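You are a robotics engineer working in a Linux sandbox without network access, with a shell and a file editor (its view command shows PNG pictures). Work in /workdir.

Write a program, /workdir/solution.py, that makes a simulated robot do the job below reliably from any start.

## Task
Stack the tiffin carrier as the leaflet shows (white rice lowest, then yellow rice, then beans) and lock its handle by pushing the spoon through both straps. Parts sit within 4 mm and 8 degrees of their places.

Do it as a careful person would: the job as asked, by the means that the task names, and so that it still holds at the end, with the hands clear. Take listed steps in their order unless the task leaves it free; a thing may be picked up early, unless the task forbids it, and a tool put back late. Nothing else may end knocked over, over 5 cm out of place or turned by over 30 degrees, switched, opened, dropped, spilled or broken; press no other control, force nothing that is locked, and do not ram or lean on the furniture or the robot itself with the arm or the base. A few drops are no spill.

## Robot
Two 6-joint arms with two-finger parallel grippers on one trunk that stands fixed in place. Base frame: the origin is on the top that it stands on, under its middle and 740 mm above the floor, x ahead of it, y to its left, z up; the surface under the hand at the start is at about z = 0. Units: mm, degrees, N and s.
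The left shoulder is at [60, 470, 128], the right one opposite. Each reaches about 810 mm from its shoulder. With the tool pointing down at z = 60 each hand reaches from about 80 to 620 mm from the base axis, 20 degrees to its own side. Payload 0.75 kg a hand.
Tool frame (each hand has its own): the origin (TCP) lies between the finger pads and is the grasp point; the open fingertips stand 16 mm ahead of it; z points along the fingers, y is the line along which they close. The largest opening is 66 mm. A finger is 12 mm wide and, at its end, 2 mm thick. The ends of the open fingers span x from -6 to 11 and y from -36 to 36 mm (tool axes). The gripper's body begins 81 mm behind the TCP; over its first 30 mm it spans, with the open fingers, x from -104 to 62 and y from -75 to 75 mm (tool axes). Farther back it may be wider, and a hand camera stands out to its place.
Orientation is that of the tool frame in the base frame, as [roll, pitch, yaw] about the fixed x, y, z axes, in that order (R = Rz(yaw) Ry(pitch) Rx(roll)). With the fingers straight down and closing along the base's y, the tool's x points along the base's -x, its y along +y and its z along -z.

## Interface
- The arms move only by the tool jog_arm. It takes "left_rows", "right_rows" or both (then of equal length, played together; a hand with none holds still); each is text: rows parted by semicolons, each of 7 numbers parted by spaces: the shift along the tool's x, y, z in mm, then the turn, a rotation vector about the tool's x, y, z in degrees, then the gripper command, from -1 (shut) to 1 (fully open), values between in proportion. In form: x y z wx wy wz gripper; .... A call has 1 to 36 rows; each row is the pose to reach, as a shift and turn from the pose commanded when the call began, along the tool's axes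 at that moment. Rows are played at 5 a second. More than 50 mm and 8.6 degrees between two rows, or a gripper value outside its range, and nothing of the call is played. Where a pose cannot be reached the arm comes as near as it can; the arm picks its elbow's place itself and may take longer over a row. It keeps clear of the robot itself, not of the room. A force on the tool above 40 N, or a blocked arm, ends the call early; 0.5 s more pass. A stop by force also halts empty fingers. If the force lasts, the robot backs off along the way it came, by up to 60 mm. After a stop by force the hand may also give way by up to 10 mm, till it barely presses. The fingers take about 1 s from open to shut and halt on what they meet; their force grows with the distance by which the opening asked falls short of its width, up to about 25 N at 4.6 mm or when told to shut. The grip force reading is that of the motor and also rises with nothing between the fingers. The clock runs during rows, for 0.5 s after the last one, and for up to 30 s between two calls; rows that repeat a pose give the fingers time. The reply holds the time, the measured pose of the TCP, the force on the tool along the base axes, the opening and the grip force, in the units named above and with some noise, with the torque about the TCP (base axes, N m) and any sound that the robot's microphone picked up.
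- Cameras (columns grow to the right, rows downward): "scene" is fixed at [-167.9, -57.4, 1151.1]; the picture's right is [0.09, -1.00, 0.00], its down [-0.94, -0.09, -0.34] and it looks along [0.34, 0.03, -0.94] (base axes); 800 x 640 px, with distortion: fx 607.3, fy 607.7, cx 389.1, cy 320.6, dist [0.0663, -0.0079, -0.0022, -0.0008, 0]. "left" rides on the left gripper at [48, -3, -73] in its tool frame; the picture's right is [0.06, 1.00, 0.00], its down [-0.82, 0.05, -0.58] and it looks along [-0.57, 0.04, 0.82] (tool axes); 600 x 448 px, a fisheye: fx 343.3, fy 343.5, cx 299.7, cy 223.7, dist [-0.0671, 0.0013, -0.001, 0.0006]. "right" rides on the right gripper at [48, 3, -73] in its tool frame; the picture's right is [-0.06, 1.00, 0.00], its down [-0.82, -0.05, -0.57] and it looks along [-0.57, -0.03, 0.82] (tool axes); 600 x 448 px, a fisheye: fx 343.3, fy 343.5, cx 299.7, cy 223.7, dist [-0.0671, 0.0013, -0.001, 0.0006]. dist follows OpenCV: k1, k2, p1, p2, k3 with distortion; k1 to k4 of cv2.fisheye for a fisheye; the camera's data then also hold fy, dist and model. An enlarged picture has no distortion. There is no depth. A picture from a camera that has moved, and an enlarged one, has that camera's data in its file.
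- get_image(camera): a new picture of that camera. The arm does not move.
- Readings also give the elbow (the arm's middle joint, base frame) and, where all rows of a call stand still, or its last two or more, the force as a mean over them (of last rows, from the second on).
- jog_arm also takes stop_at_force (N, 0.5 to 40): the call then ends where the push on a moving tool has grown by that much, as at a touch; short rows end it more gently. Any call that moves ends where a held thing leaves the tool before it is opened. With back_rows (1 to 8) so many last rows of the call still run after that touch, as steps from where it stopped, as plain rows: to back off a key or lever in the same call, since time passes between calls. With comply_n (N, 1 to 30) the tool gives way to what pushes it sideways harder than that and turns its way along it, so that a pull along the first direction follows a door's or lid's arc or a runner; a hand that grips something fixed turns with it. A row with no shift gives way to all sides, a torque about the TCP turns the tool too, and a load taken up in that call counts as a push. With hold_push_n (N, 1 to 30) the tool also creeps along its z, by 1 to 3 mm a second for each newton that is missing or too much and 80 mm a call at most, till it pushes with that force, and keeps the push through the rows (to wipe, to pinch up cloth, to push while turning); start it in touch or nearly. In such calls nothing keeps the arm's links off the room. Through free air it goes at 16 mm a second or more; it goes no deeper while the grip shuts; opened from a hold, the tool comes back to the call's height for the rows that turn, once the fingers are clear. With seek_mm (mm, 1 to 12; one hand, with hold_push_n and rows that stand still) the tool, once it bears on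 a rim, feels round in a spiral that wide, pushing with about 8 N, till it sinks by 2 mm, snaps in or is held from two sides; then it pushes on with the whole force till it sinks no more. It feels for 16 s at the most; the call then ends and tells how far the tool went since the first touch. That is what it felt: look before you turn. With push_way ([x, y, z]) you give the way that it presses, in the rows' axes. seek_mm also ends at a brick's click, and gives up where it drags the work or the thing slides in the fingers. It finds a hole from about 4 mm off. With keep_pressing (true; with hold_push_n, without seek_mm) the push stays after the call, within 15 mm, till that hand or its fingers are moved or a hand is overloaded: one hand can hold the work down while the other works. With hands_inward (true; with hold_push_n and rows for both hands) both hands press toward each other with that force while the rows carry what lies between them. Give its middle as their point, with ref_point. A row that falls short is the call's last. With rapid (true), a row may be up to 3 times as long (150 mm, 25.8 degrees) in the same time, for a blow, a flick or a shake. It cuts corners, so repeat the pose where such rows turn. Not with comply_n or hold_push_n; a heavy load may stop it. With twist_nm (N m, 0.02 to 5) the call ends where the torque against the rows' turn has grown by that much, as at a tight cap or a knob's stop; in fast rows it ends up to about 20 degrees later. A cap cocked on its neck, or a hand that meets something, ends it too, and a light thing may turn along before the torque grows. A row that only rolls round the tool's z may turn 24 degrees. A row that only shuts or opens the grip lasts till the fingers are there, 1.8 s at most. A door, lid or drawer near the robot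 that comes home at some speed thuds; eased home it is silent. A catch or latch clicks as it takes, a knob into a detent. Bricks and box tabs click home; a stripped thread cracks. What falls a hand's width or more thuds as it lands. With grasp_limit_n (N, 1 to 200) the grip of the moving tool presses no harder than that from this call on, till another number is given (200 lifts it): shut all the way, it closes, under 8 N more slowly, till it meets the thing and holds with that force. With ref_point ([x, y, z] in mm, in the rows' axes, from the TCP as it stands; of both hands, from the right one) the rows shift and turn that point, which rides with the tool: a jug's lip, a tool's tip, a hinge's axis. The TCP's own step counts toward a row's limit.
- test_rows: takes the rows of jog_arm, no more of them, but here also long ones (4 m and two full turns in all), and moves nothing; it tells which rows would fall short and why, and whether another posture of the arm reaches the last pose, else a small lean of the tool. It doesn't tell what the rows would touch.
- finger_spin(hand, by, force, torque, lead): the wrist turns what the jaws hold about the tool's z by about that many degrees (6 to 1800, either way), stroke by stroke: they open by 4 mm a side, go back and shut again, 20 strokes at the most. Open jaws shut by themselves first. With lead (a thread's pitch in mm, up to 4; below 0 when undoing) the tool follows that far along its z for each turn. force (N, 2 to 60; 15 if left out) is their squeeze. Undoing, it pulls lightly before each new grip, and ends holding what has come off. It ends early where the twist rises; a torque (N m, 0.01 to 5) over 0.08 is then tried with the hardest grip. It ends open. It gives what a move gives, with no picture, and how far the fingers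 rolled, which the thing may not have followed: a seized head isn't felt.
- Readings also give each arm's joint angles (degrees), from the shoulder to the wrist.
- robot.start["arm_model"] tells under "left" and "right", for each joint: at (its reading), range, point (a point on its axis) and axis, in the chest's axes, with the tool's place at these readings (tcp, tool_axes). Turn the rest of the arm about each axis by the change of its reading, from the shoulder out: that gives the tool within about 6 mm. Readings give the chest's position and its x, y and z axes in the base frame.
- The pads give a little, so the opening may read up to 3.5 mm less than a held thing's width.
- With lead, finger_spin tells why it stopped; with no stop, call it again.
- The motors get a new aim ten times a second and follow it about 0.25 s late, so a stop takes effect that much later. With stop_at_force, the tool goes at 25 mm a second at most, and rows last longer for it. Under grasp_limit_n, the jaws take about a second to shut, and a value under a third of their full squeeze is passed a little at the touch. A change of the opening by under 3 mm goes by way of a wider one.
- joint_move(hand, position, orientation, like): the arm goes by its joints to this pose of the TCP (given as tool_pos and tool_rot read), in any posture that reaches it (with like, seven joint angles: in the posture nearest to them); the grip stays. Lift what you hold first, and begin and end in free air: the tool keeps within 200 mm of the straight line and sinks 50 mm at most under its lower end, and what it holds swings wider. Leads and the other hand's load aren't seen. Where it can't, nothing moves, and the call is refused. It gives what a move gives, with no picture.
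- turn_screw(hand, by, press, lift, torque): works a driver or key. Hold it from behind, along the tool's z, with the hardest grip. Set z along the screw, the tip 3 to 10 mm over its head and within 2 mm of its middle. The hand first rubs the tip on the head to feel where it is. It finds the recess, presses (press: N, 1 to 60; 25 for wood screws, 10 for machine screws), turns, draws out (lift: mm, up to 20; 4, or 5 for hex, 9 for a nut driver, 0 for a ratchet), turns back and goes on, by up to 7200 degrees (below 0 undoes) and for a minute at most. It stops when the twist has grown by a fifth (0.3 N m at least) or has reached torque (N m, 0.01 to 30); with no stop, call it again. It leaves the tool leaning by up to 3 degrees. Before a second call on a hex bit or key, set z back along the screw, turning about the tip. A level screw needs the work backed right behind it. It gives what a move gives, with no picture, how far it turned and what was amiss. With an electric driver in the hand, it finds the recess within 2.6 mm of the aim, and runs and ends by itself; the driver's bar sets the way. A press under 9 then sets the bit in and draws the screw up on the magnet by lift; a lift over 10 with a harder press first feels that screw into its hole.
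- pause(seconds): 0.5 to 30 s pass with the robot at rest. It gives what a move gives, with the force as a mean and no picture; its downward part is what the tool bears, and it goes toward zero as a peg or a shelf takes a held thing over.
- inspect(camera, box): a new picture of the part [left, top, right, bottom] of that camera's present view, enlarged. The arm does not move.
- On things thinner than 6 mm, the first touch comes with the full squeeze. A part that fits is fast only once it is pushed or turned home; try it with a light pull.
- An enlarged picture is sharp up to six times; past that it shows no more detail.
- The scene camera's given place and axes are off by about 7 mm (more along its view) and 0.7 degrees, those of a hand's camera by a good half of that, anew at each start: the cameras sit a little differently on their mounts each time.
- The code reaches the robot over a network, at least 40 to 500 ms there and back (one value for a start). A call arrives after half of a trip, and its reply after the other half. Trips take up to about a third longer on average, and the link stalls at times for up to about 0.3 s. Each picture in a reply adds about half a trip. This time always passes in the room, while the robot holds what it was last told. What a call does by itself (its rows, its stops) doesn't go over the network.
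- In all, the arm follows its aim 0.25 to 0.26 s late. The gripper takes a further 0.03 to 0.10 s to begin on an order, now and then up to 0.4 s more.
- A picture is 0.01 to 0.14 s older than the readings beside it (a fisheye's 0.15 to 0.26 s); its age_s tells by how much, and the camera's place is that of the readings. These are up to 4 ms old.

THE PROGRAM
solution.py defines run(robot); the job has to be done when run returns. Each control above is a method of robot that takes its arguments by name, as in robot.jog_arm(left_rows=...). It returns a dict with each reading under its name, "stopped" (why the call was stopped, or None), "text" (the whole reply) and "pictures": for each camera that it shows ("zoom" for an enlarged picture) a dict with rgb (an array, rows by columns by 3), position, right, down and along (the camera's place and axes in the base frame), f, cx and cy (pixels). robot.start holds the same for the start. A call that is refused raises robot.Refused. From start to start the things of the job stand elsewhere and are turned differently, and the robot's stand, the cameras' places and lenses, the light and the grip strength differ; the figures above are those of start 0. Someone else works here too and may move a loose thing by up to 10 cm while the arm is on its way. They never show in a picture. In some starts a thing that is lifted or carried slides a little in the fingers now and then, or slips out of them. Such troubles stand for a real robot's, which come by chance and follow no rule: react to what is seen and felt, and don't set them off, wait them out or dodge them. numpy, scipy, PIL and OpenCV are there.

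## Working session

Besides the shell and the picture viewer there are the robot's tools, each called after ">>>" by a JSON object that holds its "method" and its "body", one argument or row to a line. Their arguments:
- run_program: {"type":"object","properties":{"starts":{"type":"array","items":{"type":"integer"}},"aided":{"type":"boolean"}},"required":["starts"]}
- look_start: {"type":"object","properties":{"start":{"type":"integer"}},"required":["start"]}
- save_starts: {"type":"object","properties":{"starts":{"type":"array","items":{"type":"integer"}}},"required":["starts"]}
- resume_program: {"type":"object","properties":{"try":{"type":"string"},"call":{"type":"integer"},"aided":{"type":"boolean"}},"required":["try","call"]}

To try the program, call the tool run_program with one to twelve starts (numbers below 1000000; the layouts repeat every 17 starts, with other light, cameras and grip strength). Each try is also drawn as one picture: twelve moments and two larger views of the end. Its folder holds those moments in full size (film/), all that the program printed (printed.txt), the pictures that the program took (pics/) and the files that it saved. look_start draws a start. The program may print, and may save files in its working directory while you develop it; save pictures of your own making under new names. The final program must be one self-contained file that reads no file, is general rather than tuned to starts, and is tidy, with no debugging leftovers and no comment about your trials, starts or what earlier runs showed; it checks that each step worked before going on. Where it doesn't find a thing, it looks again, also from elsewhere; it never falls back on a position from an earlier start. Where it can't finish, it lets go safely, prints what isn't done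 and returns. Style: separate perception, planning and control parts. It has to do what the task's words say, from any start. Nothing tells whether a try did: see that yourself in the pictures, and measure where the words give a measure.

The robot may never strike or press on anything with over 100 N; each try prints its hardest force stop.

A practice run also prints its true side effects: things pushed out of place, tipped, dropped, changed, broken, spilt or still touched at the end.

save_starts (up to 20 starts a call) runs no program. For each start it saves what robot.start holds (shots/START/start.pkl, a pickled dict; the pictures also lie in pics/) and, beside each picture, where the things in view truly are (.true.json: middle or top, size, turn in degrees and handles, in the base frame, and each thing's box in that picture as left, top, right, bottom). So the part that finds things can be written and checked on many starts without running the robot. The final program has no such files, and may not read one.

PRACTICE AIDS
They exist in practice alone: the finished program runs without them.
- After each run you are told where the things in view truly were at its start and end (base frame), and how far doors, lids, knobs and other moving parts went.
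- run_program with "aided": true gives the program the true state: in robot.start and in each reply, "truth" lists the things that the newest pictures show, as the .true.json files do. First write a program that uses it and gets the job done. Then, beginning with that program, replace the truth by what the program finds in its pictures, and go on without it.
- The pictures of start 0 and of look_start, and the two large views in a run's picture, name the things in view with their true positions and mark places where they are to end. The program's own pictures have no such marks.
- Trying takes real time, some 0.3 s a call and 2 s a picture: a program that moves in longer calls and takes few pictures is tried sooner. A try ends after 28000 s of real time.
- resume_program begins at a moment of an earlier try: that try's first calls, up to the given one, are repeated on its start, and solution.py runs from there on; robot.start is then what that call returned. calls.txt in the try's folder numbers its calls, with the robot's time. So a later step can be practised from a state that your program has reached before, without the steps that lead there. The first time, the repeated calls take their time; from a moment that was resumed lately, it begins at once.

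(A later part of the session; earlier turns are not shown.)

>>> {"method": "run_program", "body": {
  "starts": [31,48,25,28,15,16,30,17,22,27,20,26],
  "aided": true
}}

```text
start 31: the program ran to its end; ended at 702 s after 375 calls; force stops 1, the hardest at 47 N; side effects: none; picture: runs/017_start31/film.png
truly, at the start (base frame, mm): tiffin carrier frame middle [270.0, 76.0, 92.0], turned 2.0 degrees; deep tiffin tier middle [152.0, -121.0, 29.0], turned 12.0 degrees; medium tiffin tier middle [224.0, 399.0, 25.0], turned -159.0 degrees; shallow tiffin tier middle [131.0, 236.0, 21.0], turned 103.0 degrees; tiffin lid middle [315.0, -336.0, 12.0], turned -93.0 degrees; carrier handle middle [432.0, 122.0, 29.0], turned -178.0 degrees; locking spoon middle [183.0, -333.0, 23.0], turned -69.0 degrees; leaflet middle [563.0, -216.0, 133.0], turned -92.0 degrees; spoon block middle [185.0, -340.0, 12.0], turned -69.0 degrees
truly, at the end (base frame, mm): tiffin carrier frame middle [270.0, 76.0, 92.0], turned 2.0 degrees; deep tiffin tier middle [270.0, 76.0, 32.0], turned 2.0 degrees; medium tiffin tier middle [270.0, 75.0, 82.0], turned 1.0 degrees; shallow tiffin tier middle [270.0, 75.0, 124.0], turned 2.0 degrees; tiffin lid middle [270.0, 76.0, 153.0], turned -60.0 degrees; carrier handle middle [270.0, 75.0, 194.0], turned -178.0 degrees; locking spoon middle [430.0, 81.0, 1.0], turned 1.0 degrees; spoon block middle [185.0, -340.0, 12.0], turned -69.0 degrees; leaflet middle [563.0, -216.0, 133.0], turned -92.0 degrees
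Trouble with the handle: the handle is not where it was
Trouble with the spoon: the right arm was stopped: stopped in row 1 (right hand): the force on the tool passed its limit at 47 N (the readings are from after the stop); the commanded pose is now the measured one
Trouble with the spoon: the left arm does not reach
Trouble with the spoon: the left arm does not reach
Trouble with the spoon: the left arm does not reach
Trouble with the spoon: the left arm does not reach
Trouble with the spoon: the left arm does not reach
Trouble with the spoon: the left arm does not reach
Trouble with the spoon: the left arm does not reach
Trouble with the spoon: the left arm does not reach
Trouble with the spoon: the left arm does not reach
Trouble with the spoon: the left arm does not reach
Trouble with the spoon: the left arm does not reach
Giving up: the spoon could not be brought into the carrier
Not in the carrier: spoon
calls 375 sim 702s real 1483s

start 48: the program ran to its end; ended at 1025 s after 553 calls; force stops 0; side effects: none; picture: runs/017_start48/film.png
truly, at the start (base frame, mm): tiffin carrier frame middle [270.0, 76.0, 92.0], turned 2.0 degrees; deep tiffin tier middle [152.0, -121.0, 29.0], turned 12.0 degrees; medium tiffin tier middle [224.0, 399.0, 25.0], turned -159.0 degrees; shallow tiffin tier middle [131.0, 236.0, 21.0], turned 103.0 degrees; tiffin lid middle [315.0, -336.0, 12.0], turned -93.0 degrees; carrier handle middle [432.0, 122.0, 29.0], turned -178.0 degrees; locking spoon middle [183.0, -333.0, 23.0], turned -69.0 degrees; leaflet middle [563.0, -216.0, 133.0], turned -92.0 degrees; spoon block middle [185.0, -340.0, 12.0], turned -69.0 degrees
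truly, at the end (base frame, mm): tiffin carrier frame middle [270.0, 77.0, 92.0], turned -2.0 degrees; deep tiffin tier middle [271.0, 77.0, 32.0], turned -3.0 degrees; medium tiffin tier middle [270.0, 76.0, 82.0], turned -2.0 degrees; shallow tiffin tier middle [270.0, 76.0, 124.0], turned -2.0 degrees; tiffin lid middle [270.0, 77.0, 153.0], turned -49.0 degrees; carrier handle middle [275.0, 77.0, 196.0], turned -2.0 degrees; locking spoon middle [370.0, 78.0, 120.0], turned 5.0 degrees; spoon block middle [185.0, -340.0, 12.0], turned -69.0 degrees; leaflet middle [563.0, -216.0, 133.0], turned -92.0 degrees
Trouble with the white rice: the white rice and the frame are not both to be seen
Trouble with the spoon: the left hand cannot put the spoon down as it holds it
Trouble with the spoon: the left arm does not reach
Trouble with the spoon: the left arm was stopped: stopped in row 1 (left hand): the held thing left the tool; the commanded pose is now the measured one
Trouble with the spoon: no grip takes the spoon to the carrier
Trouble with the spoon: no grip takes the spoon to the carrier
Trouble with the spoon: no grip takes the spoon to the carrier
Trouble with the spoon: no grip takes the spoon to the carrier
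Trouble with the spoon: no grip takes the spoon to the carrier
Trouble with the spoon: no grip takes the spoon to the carrier
Trouble with the spoon: no grip takes the spoon to the carrier
Giving up: the spoon could not be brought into the carrier
Not in the carrier: spoon
calls 553 sim 1025s real 2036s

start 25: the program ran to its end; ended at 595 s after 345 calls; force stops 0; side effects: none; picture: runs/017_start25/film.png
truly, at the start (base frame, mm): tiffin carrier frame middle [276.0, 141.0, 92.0], turned -77.0 degrees; deep tiffin tier middle [387.0, -53.0, 29.0], turned -152.0 degrees; medium tiffin tier middle [360.0, 470.0, 25.0], turned 172.0 degrees; shallow tiffin tier middle [469.0, 120.0, 21.0], turned 29.0 degrees; tiffin lid middle [312.0, -250.0, 12.0], turned -137.0 degrees; carrier handle middle [253.0, 303.0, 29.0], turned 15.0 degrees; locking spoon middle [142.0, -152.0, 23.0], turned -98.0 degrees; spoon block middle [141.0, -159.0, 12.0], turned -98.0 degrees; leaflet middle [612.0, -202.0, 133.0], turned -90.0 degrees
truly, at the end (base frame, mm): tiffin carrier frame middle [277.0, 141.0, 92.0], turned -77.0 degrees; deep tiffin tier middle [278.0, 139.0, 32.0], turned 103.0 degrees; medium tiffin tier middle [277.0, 140.0, 82.0], turned 103.0 degrees; shallow tiffin tier middle [278.0, 140.0, 124.0], turned 103.0 degrees; tiffin lid middle [277.0, 140.0, 153.0], turned 71.0 degrees; carrier handle middle [277.0, 141.0, 194.0], turned -77.0 degrees; locking spoon middle [278.0, 129.0, 167.0], turned -77.0 degrees
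The carrier is stacked and locked.
calls 345 sim 594s real 1317s

start 28: the program ran to its end; ended at 739 s after 409 calls; force stops 0; side effects: none; picture: runs/017_start28/film.png
truly, at the start (base frame, mm): tiffin carrier frame middle [335.0, 186.0, 92.0], turned 13.0 degrees; deep tiffin tier middle [292.0, 29.0, 29.0], turned -171.0 degrees; medium tiffin tier middle [406.0, 522.0, 25.0], turned -177.0 degrees; shallow tiffin tier middle [230.0, 338.0, 21.0], turned -91.0 degrees; tiffin lid middle [355.0, -178.0, 12.0], turned -58.0 degrees; carrier handle middle [464.0, 347.0, 29.0], turned -83.0 degrees; locking spoon middle [132.0, -142.0, 23.0], turned -117.0 degrees; leaflet middle [620.0, -247.0, 133.0], turned -100.0 degrees
truly, at the end (base frame, mm): tiffin carrier frame middle [335.0, 186.0, 92.0], turned 13.0 degrees; deep tiffin tier middle [335.0, 186.0, 32.0], turned 13.0 degrees; medium tiffin tier middle [335.0, 187.0, 82.0], turned -167.0 degrees; shallow tiffin tier middle [335.0, 187.0, 124.0], turned 13.0 degrees; tiffin lid middle [336.0, 187.0, 153.0], turned -51.0 degrees; carrier handle middle [335.0, 187.0, 194.0], turned 14.0 degrees; locking spoon middle [323.0, 184.0, 167.0], turned -166.0 degrees
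Trouble with the lid: the left arm was stopped: stopped in row 10 (left hand): the held thing left the tool; the commanded pose is now the measured one
The carrier is stacked and locked.
calls 409 sim 738s real 1536s

start 15: the program ran to its end; ended at 761 s after 371 calls; force stops 0; side effects: none; picture: runs/017_start15/film.png
truly, at the start (base frame, mm): tiffin carrier frame middle [97.0, 143.0, 92.0], turned 43.0 degrees; deep tiffin tier middle [244.0, -63.0, 29.0], turned 84.0 degrees; medium tiffin tier middle [95.0, 312.0, 25.0], turned -172.0 degrees; shallow tiffin tier middle [263.0, 172.0, 21.0], turned -90.0 degrees; tiffin lid middle [269.0, -341.0, 12.0], turned 14.0 degrees; carrier handle middle [323.0, 339.0, 29.0], turned 19.0 degrees; locking spoon middle [118.0, -296.0, 23.0], turned -124.0 degrees; leaflet middle [492.0, -119.0, 133.0], turned -94.0 degrees; spoon block middle [114.0, -302.0, 12.0], turned -124.0 degrees
truly, at the end (base frame, mm): tiffin carrier frame middle [98.0, 143.0, 92.0], turned 43.0 degrees; deep tiffin tier middle [98.0, 141.0, 32.0], turned 43.0 degrees; medium tiffin tier middle [97.0, 141.0, 82.0], turned 43.0 degrees; shallow tiffin tier middle [97.0, 142.0, 124.0], turned 43.0 degrees; tiffin lid middle [98.0, 142.0, 153.0], turned 39.0 degrees; carrier handle middle [98.0, 144.0, 194.0], turned 43.0 degrees; locking spoon middle [108.0, 152.0, 167.0], turned 43.0 degrees; spoon block middle [114.0, -302.0, 12.0], turned -124.0 degrees
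The carrier is stacked and locked.
calls 371 sim 761s real 1543s

start 16: the program ran to its end; ended at 1472 s after 634 calls; force stops 3, the hardest at 46 N; side effects: none; picture: runs/017_start16/film.png
truly, at the start (base frame, mm): tiffin carrier frame middle [401.0, -5.0, 92.0], turned -112.0 degrees; deep tiffin tier middle [412.0, -397.0, 29.0], turned -16.0 degrees; medium tiffin tier middle [323.0, 440.0, 25.0], turned 71.0 degrees; shallow tiffin tier middle [223.0, -6.0, 21.0], turned 104.0 degrees; tiffin lid middle [401.0, -191.0, 12.0], turned 16.0 degrees; carrier handle middle [159.0, 166.0, 29.0], turned 32.0 degrees; locking spoon middle [286.0, -196.0, 23.0], turned -96.0 degrees; spoon block middle [286.0, -203.0, 12.0], turned -96.0 degrees; leaflet middle [655.0, -271.0, 133.0], turned -90.0 degrees
truly, at the end (base frame, mm): tiffin carrier frame middle [396.0, 0.0, 92.0], turned -116.0 degrees; deep tiffin tier middle [396.0, 1.0, 32.0], turned 64.0 degrees; medium tiffin tier middle [396.0, 2.0, 82.0], turned -116.0 degrees; shallow tiffin tier middle [397.0, 1.0, 124.0], turned 64.0 degrees; tiffin lid middle [397.0, 0.0, 153.0], turned 80.0 degrees; carrier handle middle [398.0, 0.0, 194.0], turned 64.0 degrees; locking spoon middle [263.0, -143.0, 26.0], turned 119.0 degrees; spoon block middle [286.0, -203.0, 12.0], turned -97.0 degrees
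Trouble with the spoon: the spoon and the frame are not both to be seen
Trouble with the spoon: the right arm was stopped: stopped in row 1 (right hand): the held thing left the tool; the commanded pose is now the measured one
Trouble with the spoon: the fingers missed the spoon
Trouble with the spoon: the right arm was stopped: stopped in row 3 (right hand): the force on the tool passed its limit at 44 N (the readings are from after the stop); the commanded pose is now the measured one
Trouble with the spoon: the fingers missed the spoon
Trouble with the spoon: the right arm was stopped: stopped in row 2 (right hand): the force on the tool passed its limit at 46 N (the readings are from after the stop); the commanded pose is now the measured one
Trouble with the spoon: the fingers missed the spoon
Trouble with the spoon: the right arm was stopped: stopped in row 1 (right hand): the force on the tool passed its limit at 40 N (the readings are from after the stop); the commanded pose is now the measured one
Trouble with the spoon: the fingers missed the spoon
Trouble with the spoon: not found: spoon
Trouble with the spoon: not found: spoon
Giving up: the spoon could not be brought into the carrier
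Not in the carrier: spoon
calls 634 sim 1472s real 2310s

start 30: the program ran to its end; ended at 885 s after 458 calls; force stops 0; side effects: none; picture: runs/017_start30/film.png
truly, at the start (base frame, mm): tiffin carrier frame middle [499.0, 26.0, 92.0], turned -84.0 degrees; deep tiffin tier middle [170.0, -124.0, 29.0], turned -43.0 degrees; medium tiffin tier middle [236.0, 342.0, 25.0], turned 85.0 degrees; shallow tiffin tier middle [282.0, 112.0, 21.0], turned 86.0 degrees; tiffin lid middle [381.0, -358.0, 12.0], turned -48.0 degrees; carrier handle middle [405.0, 291.0, 29.0], turned 126.0 degrees; locking spoon middle [240.0, -398.0, 23.0], turned -109.0 degrees; leaflet middle [584.0, -310.0, 133.0], turned -88.0 degrees; spoon block middle [237.0, -404.0, 12.0], turned -109.0 degrees
truly, at the end (base frame, mm): tiffin carrier frame middle [499.0, 25.0, 92.0], turned -83.0 degrees; deep tiffin tier middle [500.0, 25.0, 32.0], turned -83.0 degrees; medium tiffin tier middle [500.0, 25.0, 82.0], turned -83.0 degrees; shallow tiffin tier middle [500.0, 25.0, 124.0], turned 98.0 degrees; tiffin lid middle [499.0, 24.0, 153.0], turned 155.0 degrees; carrier handle middle [499.0, 24.0, 194.0], turned 97.0 degrees; locking spoon middle [498.0, 39.0, 167.0], turned 97.0 degrees; spoon block middle [237.0, -404.0, 12.0], turned -109.0 degrees; leaflet middle [584.0, -310.0, 133.0], turned -88.0 degrees
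Trouble with the white rice: the white rice is not held as it should be
Trouble with the lid: the lid is not where it was
The carrier is stacked and locked.
calls 458 sim 885s real 1743s

start 17: the program ran to its end; ended at 624 s after 346 calls; force stops 0; side effects: none; picture: runs/017_start17/film.png
truly, at the start (base frame, mm): tiffin carrier frame middle [229.0, -57.0, 92.0], turned -44.0 degrees; deep tiffin tier middle [328.0, -232.0, 29.0], turned -95.0 degrees; medium tiffin tier middle [278.0, 173.0, 25.0], turned 11.0 degrees; shallow tiffin tier middle [408.0, -34.0, 21.0], turned 143.0 degrees; tiffin lid middle [309.0, -496.0, 12.0], turned 117.0 degrees; carrier handle middle [445.0, 255.0, 29.0], turned 108.0 degrees; locking spoon middle [193.0, -303.0, 23.0], turned -116.0 degrees; leaflet middle [595.0, -393.0, 133.0], turned -91.0 degrees; spoon block middle [190.0, -310.0, 12.0], turned -116.0 degrees
truly, at the end (base frame, mm): tiffin carrier frame middle [229.0, -57.0, 92.0], turned -44.0 degrees; deep tiffin tier middle [230.0, -56.0, 32.0], turned 136.0 degrees; medium tiffin tier middle [229.0, -57.0, 82.0], turned 136.0 degrees; shallow tiffin tier middle [228.0, -57.0, 124.0], turned 136.0 degrees; tiffin lid middle [229.0, -57.0, 153.0], turned -61.0 degrees; carrier handle middle [227.0, -57.0, 194.0], turned 136.0 degrees; locking spoon middle [239.0, -66.0, 167.0], turned -44.0 degrees; spoon block middle [190.0, -310.0, 12.0], turned -116.0 degrees; leaflet middle [595.0, -393.0, 133.0], turned -91.0 degrees
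Trouble with the yellow rice: the yellow rice is not where it was
The carrier is stacked and locked.
calls 346 sim 624s real 1336s

start 22: the program ran to its end; ended at 561 s after 362 calls; force stops 0; side effects: none; picture: runs/017_start22/film.png
truly, at the start (base frame, mm): tiffin carrier frame middle [252.0, 69.0, 92.0], turned -59.0 degrees; deep tiffin tier middle [205.0, -128.0, 29.0], turned 95.0 degrees; medium tiffin tier middle [379.0, 418.0, 25.0], turned -61.0 degrees; shallow tiffin tier middle [74.0, 232.0, 21.0], turned 60.0 degrees; tiffin lid middle [358.0, -119.0, 12.0], turned 59.0 degrees; carrier handle middle [365.0, 248.0, 29.0], turned 14.0 degrees; locking spoon middle [286.0, -357.0, 23.0], turned -109.0 degrees; spoon block middle [284.0, -364.0, 12.0], turned -109.0 degrees; leaflet middle [579.0, -233.0, 133.0], turned -92.0 degrees
truly, at the end (base frame, mm): tiffin carrier frame middle [252.0, 69.0, 92.0], turned -59.0 degrees; deep tiffin tier middle [252.0, 70.0, 32.0], turned -60.0 degrees; medium tiffin tier middle [252.0, 69.0, 82.0], turned 120.0 degrees; shallow tiffin tier middle [252.0, 68.0, 124.0], turned 119.0 degrees; tiffin lid middle [253.0, 69.0, 153.0], turned 119.0 degrees; carrier handle middle [252.0, 69.0, 194.0], turned -59.0 degrees; locking spoon middle [259.0, 58.0, 167.0], turned -59.0 degrees; spoon block middle [284.0, -364.0, 12.0], turned -109.0 degrees; leaflet middle [579.0, -233.0, 133.0], turned -92.0 degrees
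The carrier is stacked and locked.
calls 362 sim 561s real 1356s

start 27: the program ran to its end; ended at 595 s after 348 calls; force stops 0; side effects: none; picture: runs/017_start27/film.png
truly, at the start (base frame, mm): tiffin carrier frame middle [211.0, 66.0, 92.0], turned 106.0 degrees; deep tiffin tier middle [194.0, -116.0, 29.0], turned -2.0 degrees; medium tiffin tier middle [252.0, 409.0, 25.0], turned -175.0 degrees; shallow tiffin tier middle [523.0, 15.0, 21.0], turned 146.0 degrees; tiffin lid middle [350.0, -115.0, 12.0], turned -8.0 degrees; carrier handle middle [340.0, 279.0, 29.0], turned -39.0 degrees; locking spoon middle [298.0, -323.0, 23.0], turned -89.0 degrees; spoon block middle [298.0, -330.0, 12.0], turned -89.0 degrees; leaflet middle [555.0, -321.0, 133.0], turned -86.0 degrees
truly, at the end (base frame, mm): tiffin carrier frame middle [211.0, 65.0, 92.0], turned 106.0 degrees; deep tiffin tier middle [212.0, 65.0, 32.0], turned -73.0 degrees; medium tiffin tier middle [211.0, 66.0, 82.0], turned 106.0 degrees; shallow tiffin tier middle [211.0, 65.0, 124.0], turned 106.0 degrees; tiffin lid middle [211.0, 66.0, 153.0], turned 67.0 degrees; carrier handle middle [210.0, 65.0, 194.0], turned -74.0 degrees; locking spoon middle [216.0, 50.0, 167.0], turned -74.0 degrees; spoon block middle [298.0, -330.0, 12.0], turned -89.0 degrees; leaflet middle [555.0, -321.0, 133.0], turned -86.0 degrees
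Trouble with the white rice: the left arm finds no free way
The carrier is stacked and locked.
calls 348 sim 595s real 1369s

start 20: the program ran to its end; ended at 723 s after 379 calls; force stops 0; side effects: none; picture: runs/017_start20/film.png
truly, at the start (base frame, mm): tiffin carrier frame middle [406.0, -13.0, 92.0], turned 15.0 degrees; deep tiffin tier middle [227.0, -84.0, 29.0], turned 153.0 degrees; medium tiffin tier middle [484.0, 261.0, 25.0], turned 31.0 degrees; shallow tiffin tier middle [240.0, 141.0, 21.0], turned 124.0 degrees; tiffin lid middle [401.0, -354.0, 12.0], turned -90.0 degrees; carrier handle middle [595.0, 72.0, 29.0], turned -25.0 degrees; locking spoon middle [256.0, -309.0, 23.0], turned -120.0 degrees; spoon block middle [252.0, -316.0, 12.0], turned -120.0 degrees; leaflet middle [605.0, -248.0, 133.0], turned -93.0 degrees
truly, at the end (base frame, mm): tiffin carrier frame middle [407.0, -15.0, 92.0], turned 16.0 degrees; deep tiffin tier middle [408.0, -16.0, 32.0], turned 15.0 degrees; medium tiffin tier middle [409.0, -16.0, 82.0], turned 16.0 degrees; shallow tiffin tier middle [408.0, -15.0, 124.0], turned -164.0 degrees; tiffin lid middle [407.0, -15.0, 153.0], turned -135.0 degrees; carrier handle middle [407.0, -16.0, 194.0], turned 16.0 degrees; locking spoon middle [394.0, -18.0, 167.0], turned -165.0 degrees; spoon block middle [252.0, -315.0, 12.0], turned -121.0 degrees; leaflet middle [605.0, -248.0, 133.0], turned -93.0 degrees
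Trouble with the white rice: the left arm was stopped: stopped in row 10 (left hand): the held thing left the tool; the commanded pose is now the measured one
Trouble with the handle: the left arm was stopped: stopped in row 8 (left hand): the held thing left the tool; the commanded pose is now the measured one
The carrier is stacked and locked.
calls 379 sim 723s real 1592s

start 26: the program ran to its end; ended at 676 s after 390 calls; force stops 0; side effects: none; picture: runs/017_start26/film.png
truly, at the start (base frame, mm): tiffin carrier frame middle [425.0, -102.0, 92.0], turned 159.0 degrees; deep tiffin tier middle [168.0, -12.0, 29.0], turned 167.0 degrees; medium tiffin tier middle [273.0, 491.0, 25.0], turned 175.0 degrees; shallow tiffin tier middle [328.0, 330.0, 21.0], turned -101.0 degrees; tiffin lid middle [415.0, -344.0, 12.0], turned 19.0 degrees; carrier handle middle [261.0, 111.0, 29.0], turned 19.0 degrees; locking spoon middle [295.0, -271.0, 23.0], turned -97.0 degrees; spoon block middle [294.0, -278.0, 12.0], turned -97.0 degrees; leaflet middle [651.0, -204.0, 133.0], turned -90.0 degrees
truly, at the end (base frame, mm): tiffin carrier frame middle [425.0, -103.0, 92.0], turned 160.0 degrees; deep tiffin tier middle [425.0, -103.0, 32.0], turned 160.0 degrees; medium tiffin tier middle [426.0, -103.0, 82.0], turned 161.0 degrees; shallow tiffin tier middle [425.0, -103.0, 124.0], turned -20.0 degrees; tiffin lid middle [425.0, -103.0, 153.0], turned 103.0 degrees; carrier handle middle [426.0, -103.0, 194.0], turned -21.0 degrees; locking spoon middle [412.0, -98.0, 167.0], turned 160.0 degrees; spoon block middle [294.0, -278.0, 12.0], turned -97.0 degrees
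The carrier is stacked and locked.
calls 390 sim 676s real 1463s
```

```bash
cd /workdir; ls runs | tail -30; wc -l src/*.py; ls runs/017_start31 | head -30
```

```text
014_start15
014_start3
015_start0
015_start10
015_start14
015_start5
016_start1
016_start11
016_start12
016_start13
016_start14
016_start2
016_start3
016_start4
016_start6
016_start7
016_start8
016_start9
017_start15
017_start16
017_start17
017_start20
017_start22
017_start25
017_start26
017_start27
017_start28
017_start30
017_start31
017_start48
   34 src/00_head.py
  192 src/10_geom.py
  193 src/20_things.py
   61 src/25_kin.py
  204 src/30_fit.py
  244 src/40_room.py
  188 src/50_find.py
  294 src/60_plan.py
  123 src/70_arm.py
   88 src/75_bench.py
  441 src/80_job.py
 2062 total
calls.txt
film
film.png
log.pkl
log.txt
ov_003.jpg
ov_004.jpg
ov_008.jpg
ov_009.jpg
ov_012.jpg
ov_013.jpg
ov_014.jpg
ov_017.jpg
ov_020.jpg
ov_021.jpg
ov_024.jpg
ov_025.jpg
ov_029.jpg
ov_030.jpg
ov_033.jpg
ov_036.jpg
ov_039.jpg
ov_045.jpg
ov_047.jpg
ov_049.jpg
ov_051.jpg
ov_054.jpg
ov_057.jpg
ov_058.jpg
ov_061.jpg
```

```bash
cd /workdir; cat src/80_job.py
```

```text
# ----------------------------------------------------------------------------
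# Control: handling one part
# ----------------------------------------------------------------------------

MOVED = variance(12, 12, 0, 0, 0, 8)              # a thing shoved along the table
PUSHED = variance(4, 4, 0.5, 0.8, 0.8, 2.5)       # the carrier, when a part has caught on it
SETTLED = variance(1, 1, 1.5, 1.5, 1.5, 1.5)      # a part, when the fingers let go
LODGED = variance(5, 5, 5, 6, 6, 6)               # a part that has fallen into the carrier
SLID = variance(1, 0.3, 1, 0.5, 2, 0.5)           # a part between the pads, in the tool's axes
STRAP_TIPS = box_corners((-STRAP_OUT, STRAP_OUT), (-9, 9), (HOLE_LOW - 5, STRAP_TOP))


class Handling:
    """One hand's dealings with one part, while the other hand watches."""

    def __init__(self, bench, part, hand, spot):
        self.bench, self.room, self.eyes, self.arm = bench, bench.room, bench.eyes, bench.arms[hand]
        self.part, self.name, self.hand, self.watcher = part, part.name, hand, other(hand)
        self.spot = spot      # where the part can be put back
        self.home = None      # where it is to go, in the frame's axes

    # Taking it

    def pick(self, transfer):
        tool = transfer.source.pose @ transfer.grip
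        grip = inverse(self.room.pose(self.name)) @ tool
        self.bench.park(self.watcher)
        self.bench.go(self.hand, tool @ shift(0, 0, -APPROACH), self.part.opening)
        self.sight(APPROACH)
        self.arm.slide(self.room.pose(self.name) @ grip @ shift(0, 0, -28))
        self.sight(28)
        self.close_on(grip)
        if not self.withdraw():
            self.arm.lift(LIFT + 8, pace=5)
        self.check_hold()

    def sight(self, back):
        """See the part ahead of the open fingers, or draw back."""
        before = self.room.pose(self.name)
        seen = self.eyes.look(self.hand, [self.name], margin=20, jolts={self.name: MOVED})
        drift = to_step(inverse(before) @ self.room.pose(self.name))
        if not seen or norm(drift[:3]) > 30 or (abs(drift[5]) > 12 and self.part is not LID):
            self.arm.slide(self.room.tool(self.hand) @ shift(0, 0, back - APPROACH))
            raise Trouble(f"the {self.name} is not where it was")

    def close_on(self, grip):
        room, arm, name, hand = self.room, self.arm, self.name, self.hand
        tolerance = np.array([3.0, 2.0, 1.8, 2.0, 3.0, 3.0])
        arm.slide(room.pose(name) @ grip)
        for _ in range(3):
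            self.sight(0)
            step = to_step(inverse(room.tool(hand)) @ room.pose(name) @ grip)
            if (np.abs(step) < tolerance).all():
                break
            arm.nudge(room.tool(hand), step, tolerance)
        if not self.part.widths[0] < arm.set_jaws(0) < self.part.widths[1]:
            arm.set_jaws(self.part.opening)
            arm.slide(room.tool(hand) @ shift(0, 0, -APPROACH))
            raise Trouble(f"the fingers missed the {name}")
        room.hand_over(name, hand)
        room.loosen(name, SETTLED)
        room.loosen((hand, "play"), Room.PLAY / 2)

    # Holding it

    def grip(self):
        return inverse(self.room.poses[self.name])

    def slid(self, size):
        return about(self.grip() @ shift(0, 0, 8), SLID * size ** 2)

    def holds(self):
        return self.arm.load == self.name and self.room.opening[self.hand] > EMPTY

    def check_hold(self):
        """See how the part lies in the fingers."""
        self.room.loosen(self.name, self.slid(0.2))
        if not (self.holds() and self.eyes.look(self.hand, [self.name], jolts={self.name: self.slid(3)})):
            raise Trouble(f"the {self.name} is not held as it should be")

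    def best_site(self, sites):
        return GripPlanner(self.part, obstacles_for(self.room, self.part)).site(self.hand, self.grip(), sites)

    def release(self, back):
        self.room.hand_over(self.name, None)
        self.arm.set_jaws(self.part.opening)
        self.arm.unload()
        self.room.loosen(self.name, SETTLED)
        self.room.loosen((self.hand, "play"), Room.PLAY / 2)
        self.arm.slide(self.room.tool(self.hand) @ shift(0, 0, -back), pace=5)

    def set_down(self, spot):
        """Stand the held part on the table."""
        spot = self.best_site(table_sites(self.part, spot)).pose
        self.bench.go(self.hand, shift(0, 0, LIFT) @ spot @ self.grip())
        self.check_hold()
        self.arm.slide(shift(0, 0, 10) @ spot @ self.grip(), pace=5)
        self.arm.unload()
        self.arm.slide(shift(0, 0, -4) @ spot @ self.grip(), pace=2.5, touching=True)
        self.release(APPROACH)
        T = self.room.pose(self.name)
        self.room.put(self.name, shift(*(T - spot)[:2, 3], 0) @ spot, variance(4, 4, 0.5, 1, 0.5, 3))
        self.sight(APPROACH)

    # Steering it by sight, in the frame's axes

    def in_carrier(self):
        return inverse(self.room.pose("frame")) @ self.room.pose(self.name)

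    def miss(self, goal, point=np.eye(4)):
        """The step that would bring a point of the part to where it is with the part at its goal."""
        return to_step(inverse(self.in_carrier() @ point) @ goal @ point)

    def move(self, goal, **options):
        self.arm.slide(self.room.pose("frame") @ goal @ self.grip(), **options)

    def focus(self):
        return np.r_[self.room.skin(self.name), apply(self.room.pose("frame"), STRAP_TIPS)]

    def watch(self, own=True):
        """Look at the held part and the straps, with one or both cameras."""
        room, name = self.room, self.name
        if not self.holds():
            raise Trouble(f"the {name} has left the hand")
        room.loosen(name, self.slid(0.2))
        room.loosen("frame", PUSHED / 20 ** 2)
        names, jolts = [*room.stack()[-1:], "frame", name], {name: self.slid(3), "frame": PUSHED}
        seen = self.eyes.look(self.watcher, names, self.focus(), jolts=jolts)
        if own or name not in seen or "frame" not in seen:
            seen += self.eyes.look(self.hand, names[::-1], self.focus(), jolts=jolts)
        if name not in seen or not set(names[:-1]) & set(seen):
            raise Trouble(f"the {name} and the frame are not both to be seen")

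    def steer(self, goal, tolerance, point=np.eye(4), tries=6, own=False):
        """Nudge the part till it is seen at the goal."""
        tolerance = np.array(tolerance, float)
        for attempt in range(tries + 1):
            self.watch(own or attempt == 0)
            step = self.miss(goal, point)
            if (np.abs(step) < tolerance * (1 + attempt / 10)).all():
                return True
            if attempt < tries:
                self.arm.nudge(self.room.pose(self.name) @ point, step, tolerance)
        return False

    # Bringing it to the carrier

    def post_watcher(self, site):
        """Bring the free hand to where its camera sees the part go in, from beside the straps."""
        frame = self.room.pose("frame")
        sweep = [arm_bodies(self.hand, joints(self.hand, T), self.part.opening) for T in site.tools(self.grip())]
        if self.part is SPOON:
            points = np.concatenate([apply(T, box_corners((SPOON_TIP, -50), (0,), (0,))) for T in site.way])
            height = 0.35
        else:
            points = apply(frame, np.r_[ring(52, STRAP_TOP + 10, 8), ring(52, self.part.seat + 30, 8)])
            height = 0.5
        points = np.r_[points, apply(frame, STRAP_TIPS)]
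        options = [(cost + 2.5 * (way @ frame[:3, 0]) ** 2 + 2 * abs(way[2] - height), T) for cost, T, way
                   in viewpoints(self.watcher, apply(frame, (0, 0, 165)), (250, 310, 380, 460), (20, 30, 42, 55))]
        self.bench.look_from(self.watcher, options, points, sweep[0] + sweep[-2],
                             sum(sweep, []) + [(self.part.shape, T) for T in site.way])

    def frame_stands(self):
        """Whether the watcher sees the frame about where it was."""
        room = self.room
        before = room.pose("frame")
        seen = self.eyes.look(self.watcher, ["frame", *room.stack()[-1:]], margin=25, jolts={"frame": MOVED})
        return "frame" in seen and norm(to_step(inverse(before) @ room.pose("frame"))) < 25

    def line_up(self):
        """Bring the part before the carrier, and the watcher beside it."""
        for _ in range(4):
            site = self.best_site(carrier_sites(self.part, self.room.pose("frame")))
            self.home, entry = (inverse(self.room.pose("frame")) @ T for T in (site.pose, site.way[0]))
            self.post_watcher(site)
            if self.frame_stands():
                self.check_hold()
                post = self.room.tool(self.watcher)
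                self.bench.go(self.hand, self.room.pose("frame") @ entry @ self.grip())
                if not alike(post, self.room.tool(self.watcher)):
                    self.post_watcher(site)
                if self.frame_stands():
                    return
            self.bench.search("frame")
        raise Trouble("the frame does not stay in its place")

    def insert(self):
        self.line_up()
        self.enter()
        for _ in range(3):
            self.seat()
            grip = self.grip()
            self.release(BACK_OFF)
            if self.in_place():
                return self.rise()
            self.close_on(grip)
        raise Trouble(f"the {self.name} does not come to its place")

    def in_place(self):
        """Look at the part that was let go in the carrier. If it sits well, it goes with the frame."""
        room, name = self.room, self.name
        seen = sum((self.eyes.look(hand, ["frame", *room.stack()[-1:], name], self.focus(),
                                   jolts={name: SETTLED * 4, "frame": PUSHED}) for hand in (self.watcher, self.hand)), [])
        if name not in seen:
            raise Trouble(f"the {name} is not to be seen in the carrier")
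        if self.part is LID and self.bench.finder.beans_show(self.watcher):
            raise Trouble("the lid does not cover the beans")
        if self.sits():
            room.hand_over(name, "frame")
        return name in room.stack()

    def rise(self):
        self.arm.lift(max(STRAP_TOP + 25 - self.room.tool(self.hand)[2, 3], 15), pace=10)

    # After trouble

    def withdraw(self):
        """Draw the held part out of the carrier, a stride at a time. Tell whether it was in there."""
        T, way = self.in_carrier(), self.way_out()
        count = int(np.ceil(norm(way) / 35))
        for stride in range(1, count + 1):
            self.move(shift(*way * stride / count) @ T, pace=5)
        return count > 0

    def recover(self):
        """Get the hand clear and the part standing where it is known to be."""
        room, name = self.room, self.name
        if self.holds():
            self.withdraw()
            return self.set_down(self.spot)
        if self.arm.load:
            self.release(BACK_OFF)
        self.rise()
        T = room.pose(name)
        if norm(self.in_carrier()[:2, 3]) < 190 and T[2, 3] > 1:
            guesses = [(name, room.pose("frame") @ guess) for guess in self.lodgings()]
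            if any(self.bench.finder.identify(hand, guesses, LODGED) for hand in (self.watcher, self.hand)):
                with contextlib.suppress(Trouble):
                    return self.in_place()
        room.put(name, standing(*T[:2, 3], heading(T[:3, 0])), MOVED)
        self.bench.search(name)

    def abandon(self):
        """Let go of the part on the table, or else on whatever is below it."""
        if self.holds():
            with contextlib.suppress(Trouble):
                self.recover()
        if self.holds():
            with contextlib.suppress(Trouble):
                drop = self.room.skin(self.name)[:, 2].min()
                self.arm.slide(shift(0, 0, -drop) @ self.room.tool(self.hand), pace=5, touching=True, stop_at_force=10)
            self.release(BACK_OFF)
        self.rise()


class Threading(Handling):
    """A tier, the lid or the handle goes down between and over the straps."""

    def at(self, z):
        return shift(0, 0, z - self.part.seat) @ self.home

    def tolerance(self, across, along, height, tilt, yaw):
        """For the lid any turn will do, and its axes are not those of the straps."""
        return (across, across, height, tilt, tilt, 90) if self.part is LID else (across, along, height, 1.3 * tilt, tilt, yaw)

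    def enter(self):
        entry, seat = self.part.entry, self.part.seat
        self.steer(self.at(STRAP_TOP + 9), self.tolerance(1.5, 3, 3.5, 1.5, 2.7))
        for _ in range(6):
            self.move(self.at(entry + 5), pace=4)
            self.steer(self.at(entry + 5), self.tolerance(0.9, 1.8, 2.5, 1.5, 1.8), shift(0, 0, STRAP_TOP - entry))
            self.move(self.at(entry - 13), pace=3, touching=True)
            self.watch()
            if apply(self.in_carrier(), ring(56, 0))[:, 2].max() < entry - 4:
                break
        else:
            raise Trouble(f"the {self.name} does not go over the straps")
        for z in np.linspace(entry - 13, seat + 8, int((entry - seat + 20) / 42) + 1)[1:-1]:
            self.move(self.at(z), pace=5)
            self.steer(self.at(z), self.tolerance(1.5, 1.5, 5, 2, 2.7), tries=2)

    def seat(self):
        seat = self.part.seat
        for _ in range(3):
            self.move(self.at(seat + 8), pace=5)
            self.steer(self.at(seat + 8), self.tolerance(1.2, 1.2, 4, 2, 2.7), tries=3)
            self.arm.unload()
            self.move(self.at(seat - 3), pace=2.5, touching=True)
            self.watch()
            if self.in_carrier()[2, 3] < seat + 2.5:
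                return

    def sits(self):
        T = self.in_carrier()
        return norm(T[:2, 3]) < 3.5 and abs(T[2, 3] - self.part.seat) < 1.8 and tilt_of(T) < 2

    def way_out(self):
        place = self.in_carrier()[:3, 3]
        return (STRAP_TOP + 18 - place[2]) * Z * (norm(place[:2]) < 40 and place[2] < STRAP_TOP + 10)

    def lodgings(self):
        """Where the part may have come to rest in the carrier."""
        return [shift(0, 0, z) for z in np.arange(self.part.seat, STRAP_TOP + 5, 10)]


class Locking(Handling):
    """The spoon goes through the holes of both straps."""

    TIP = shift(SPOON_TIP, 0, 0)
    STRIDE, END = 28.0, SPOON_TIP + SPOON_HOME

    def at(self, x, above=0.0):
        """The spoon's pose with its tip that far before the carrier's axis."""
        return shift(0, 0, above) @ self.home @ shift(x - self.END, 0, 0)

    def tip(self):
        """The tip, from the middle of the line through both holes."""
        return self.miss(self.at(0), self.TIP)[:3] * -1

    def focus(self):
        skin = self.room.skin(self.name)
        return np.r_[skin[SPOON.shape.skin[:, 0] < 0], apply(self.room.pose("frame"), STRAP_TIPS)]

    def push(self, x, pace=3):
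        """Move the tip on to x, and tell whether it got there with the carrier standing still."""
        top = apply(self.room.pose("frame"), (0, 0, HOLE_LOW))
        self.move(self.at(x), pace=pace)
        self.watch()
        return self.tip()[0] < x + 5 and norm(apply(self.room.pose("frame"), (0, 0, HOLE_LOW)) - top) < 3.5

    def aim(self, x, above=0.0, tries=5):
        return self.steer(self.at(x, above), (2.2, 1.5, 0.9 + above / 4, 6, 0.9, 1.2), self.TIP, tries, own=True)

    def mount_ledge(self):
        """Bring the tip from well above onto the end of the handle's plate, which lies before the first hole."""
        self.move(self.at(PLATE_END + 7, 4), pace=4)
        self.aim(PLATE_END + 7, 4)
        self.move(self.at(STRAP_OUT + 5, 4), pace=3)

    def pierce(self, face):
        """Bring the tip through the strap whose near side is at x = face."""
        for _ in range(6):
            if self.tip()[0] > PLATE_END - 1 or (face > 0 and self.tip()[2] < -3):
                self.mount_ledge()
            if self.aim(face + 4) and self.push(face - 10) and (np.abs(self.tip()[1:]) < (5, 4)).all():
                return
            self.move(self.at(face + 5, 1), pace=3)
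            self.watch()
        raise Trouble("the spoon does not go through the strap")

    def advance(self, x):
        """Slide the spoon on through the holes that it is in, a stride at a time."""
        for _ in range(10):
            goal = max(self.tip()[0] - self.STRIDE, x)
            if not self.push(goal, pace=4):
                self.aim(self.tip()[0] + 8, tries=3)
            elif goal == x:
                return
        raise Trouble("the spoon sticks")

    def enter(self):
        self.watch()
        self.pierce(STRAP_OUT)
        self.advance(-STRAP_IN + 8)
        self.pierce(-STRAP_IN)

    def seat(self):
        self.advance(self.END)
        self.steer(self.at(self.END, -1), (1.2, 3, 3, 8, 3, 3))

    def sits(self):
        return any((np.abs(self.miss(turn(Z, a) @ shift(SPOON_HOME, 0, SPOON.seat))) < (3, 3.5, 3.5, 15, 4, 4)).all()
                   for a in (0, 180))

    def way_out(self):
        T = self.in_carrier()
        middle = apply(inverse(T), (0, 0, HOLE_LOW + 4))
        depth = middle[0] + PLATE_END - SPOON_TIP
        return T[:3, 0] * (depth + 16) * (depth > -10 and abs(middle[1]) < 20 and T[2, 3] > HOLE_LOW - 40)

    def lodgings(self):
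        """The spoon may lie where it was, or hang from the end of the plate."""
        T = self.in_carrier()
        edge = turn(Z, heading(T[:3, 0])) @ shift(PLATE_END, 0, HOLE_LOW)
        return [edge @ turn(Y, angle) @ inverse(edge) @ T for angle in (0, 8, 16, 24)]


# ----------------------------------------------------------------------------
# Control: the job
# ----------------------------------------------------------------------------

def obstacles_for(room, part):
    return room.things(but=[part.name] + ["block"] * (part is SPOON))


def add_part(bench, part):
    """Bring one part from the table into the carrier, by way of another spot if need be."""
    room, handling, failed = bench.room, None, []
    spot = room.pose(part.name)
    for _ in range(12):
        try:
            if handling:
                handling.recover()
            handling = None
            if part.name not in room.stack():
                T = room.pose(part.name)
                if T[2, 3] < 30 and tilt_of(T) < 4:
                    spot = T
                transfer, last = GripPlanner(part, obstacles_for(room, part), failed).next_transfer(
                    table_sites(part, T), carrier_sites(part, room.pose("frame")))
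                failed.append(transfer)
                handling = (Locking if part is SPOON else Threading)(bench, part, transfer.hand, spot)
                handling.pick(transfer)
                handling.insert() if last else handling.set_down(transfer.target.pose)
                handling = None
                failed.pop()
        except Trouble as trouble:
            print(f"Trouble with the {part.name}: {trouble}")
        if part.name in room.stack():
            return
    if handling:
        handling.abandon()
    raise Trouble(f"the {part.name} could not be brought into the carrier")


def run(robot):
    bench = Bench(robot)
    try:
        for hand in HANDS:
            bench.eyes.calibrate(hand)
        bench.survey(set(SHAPES) - {"block"})
        for part in PARTS:
            add_part(bench, part)
    except Trouble as trouble:
        print("Giving up:", trouble)
    for hand in HANDS:
        with contextlib.suppress(Trouble):
            bench.park(hand)
    missing = [part.name for part in PARTS if part.name not in bench.room.stack()]
    print("Not in the carrier: " + ", ".join(missing) if missing else "The carrier is stacked and locked.")
```

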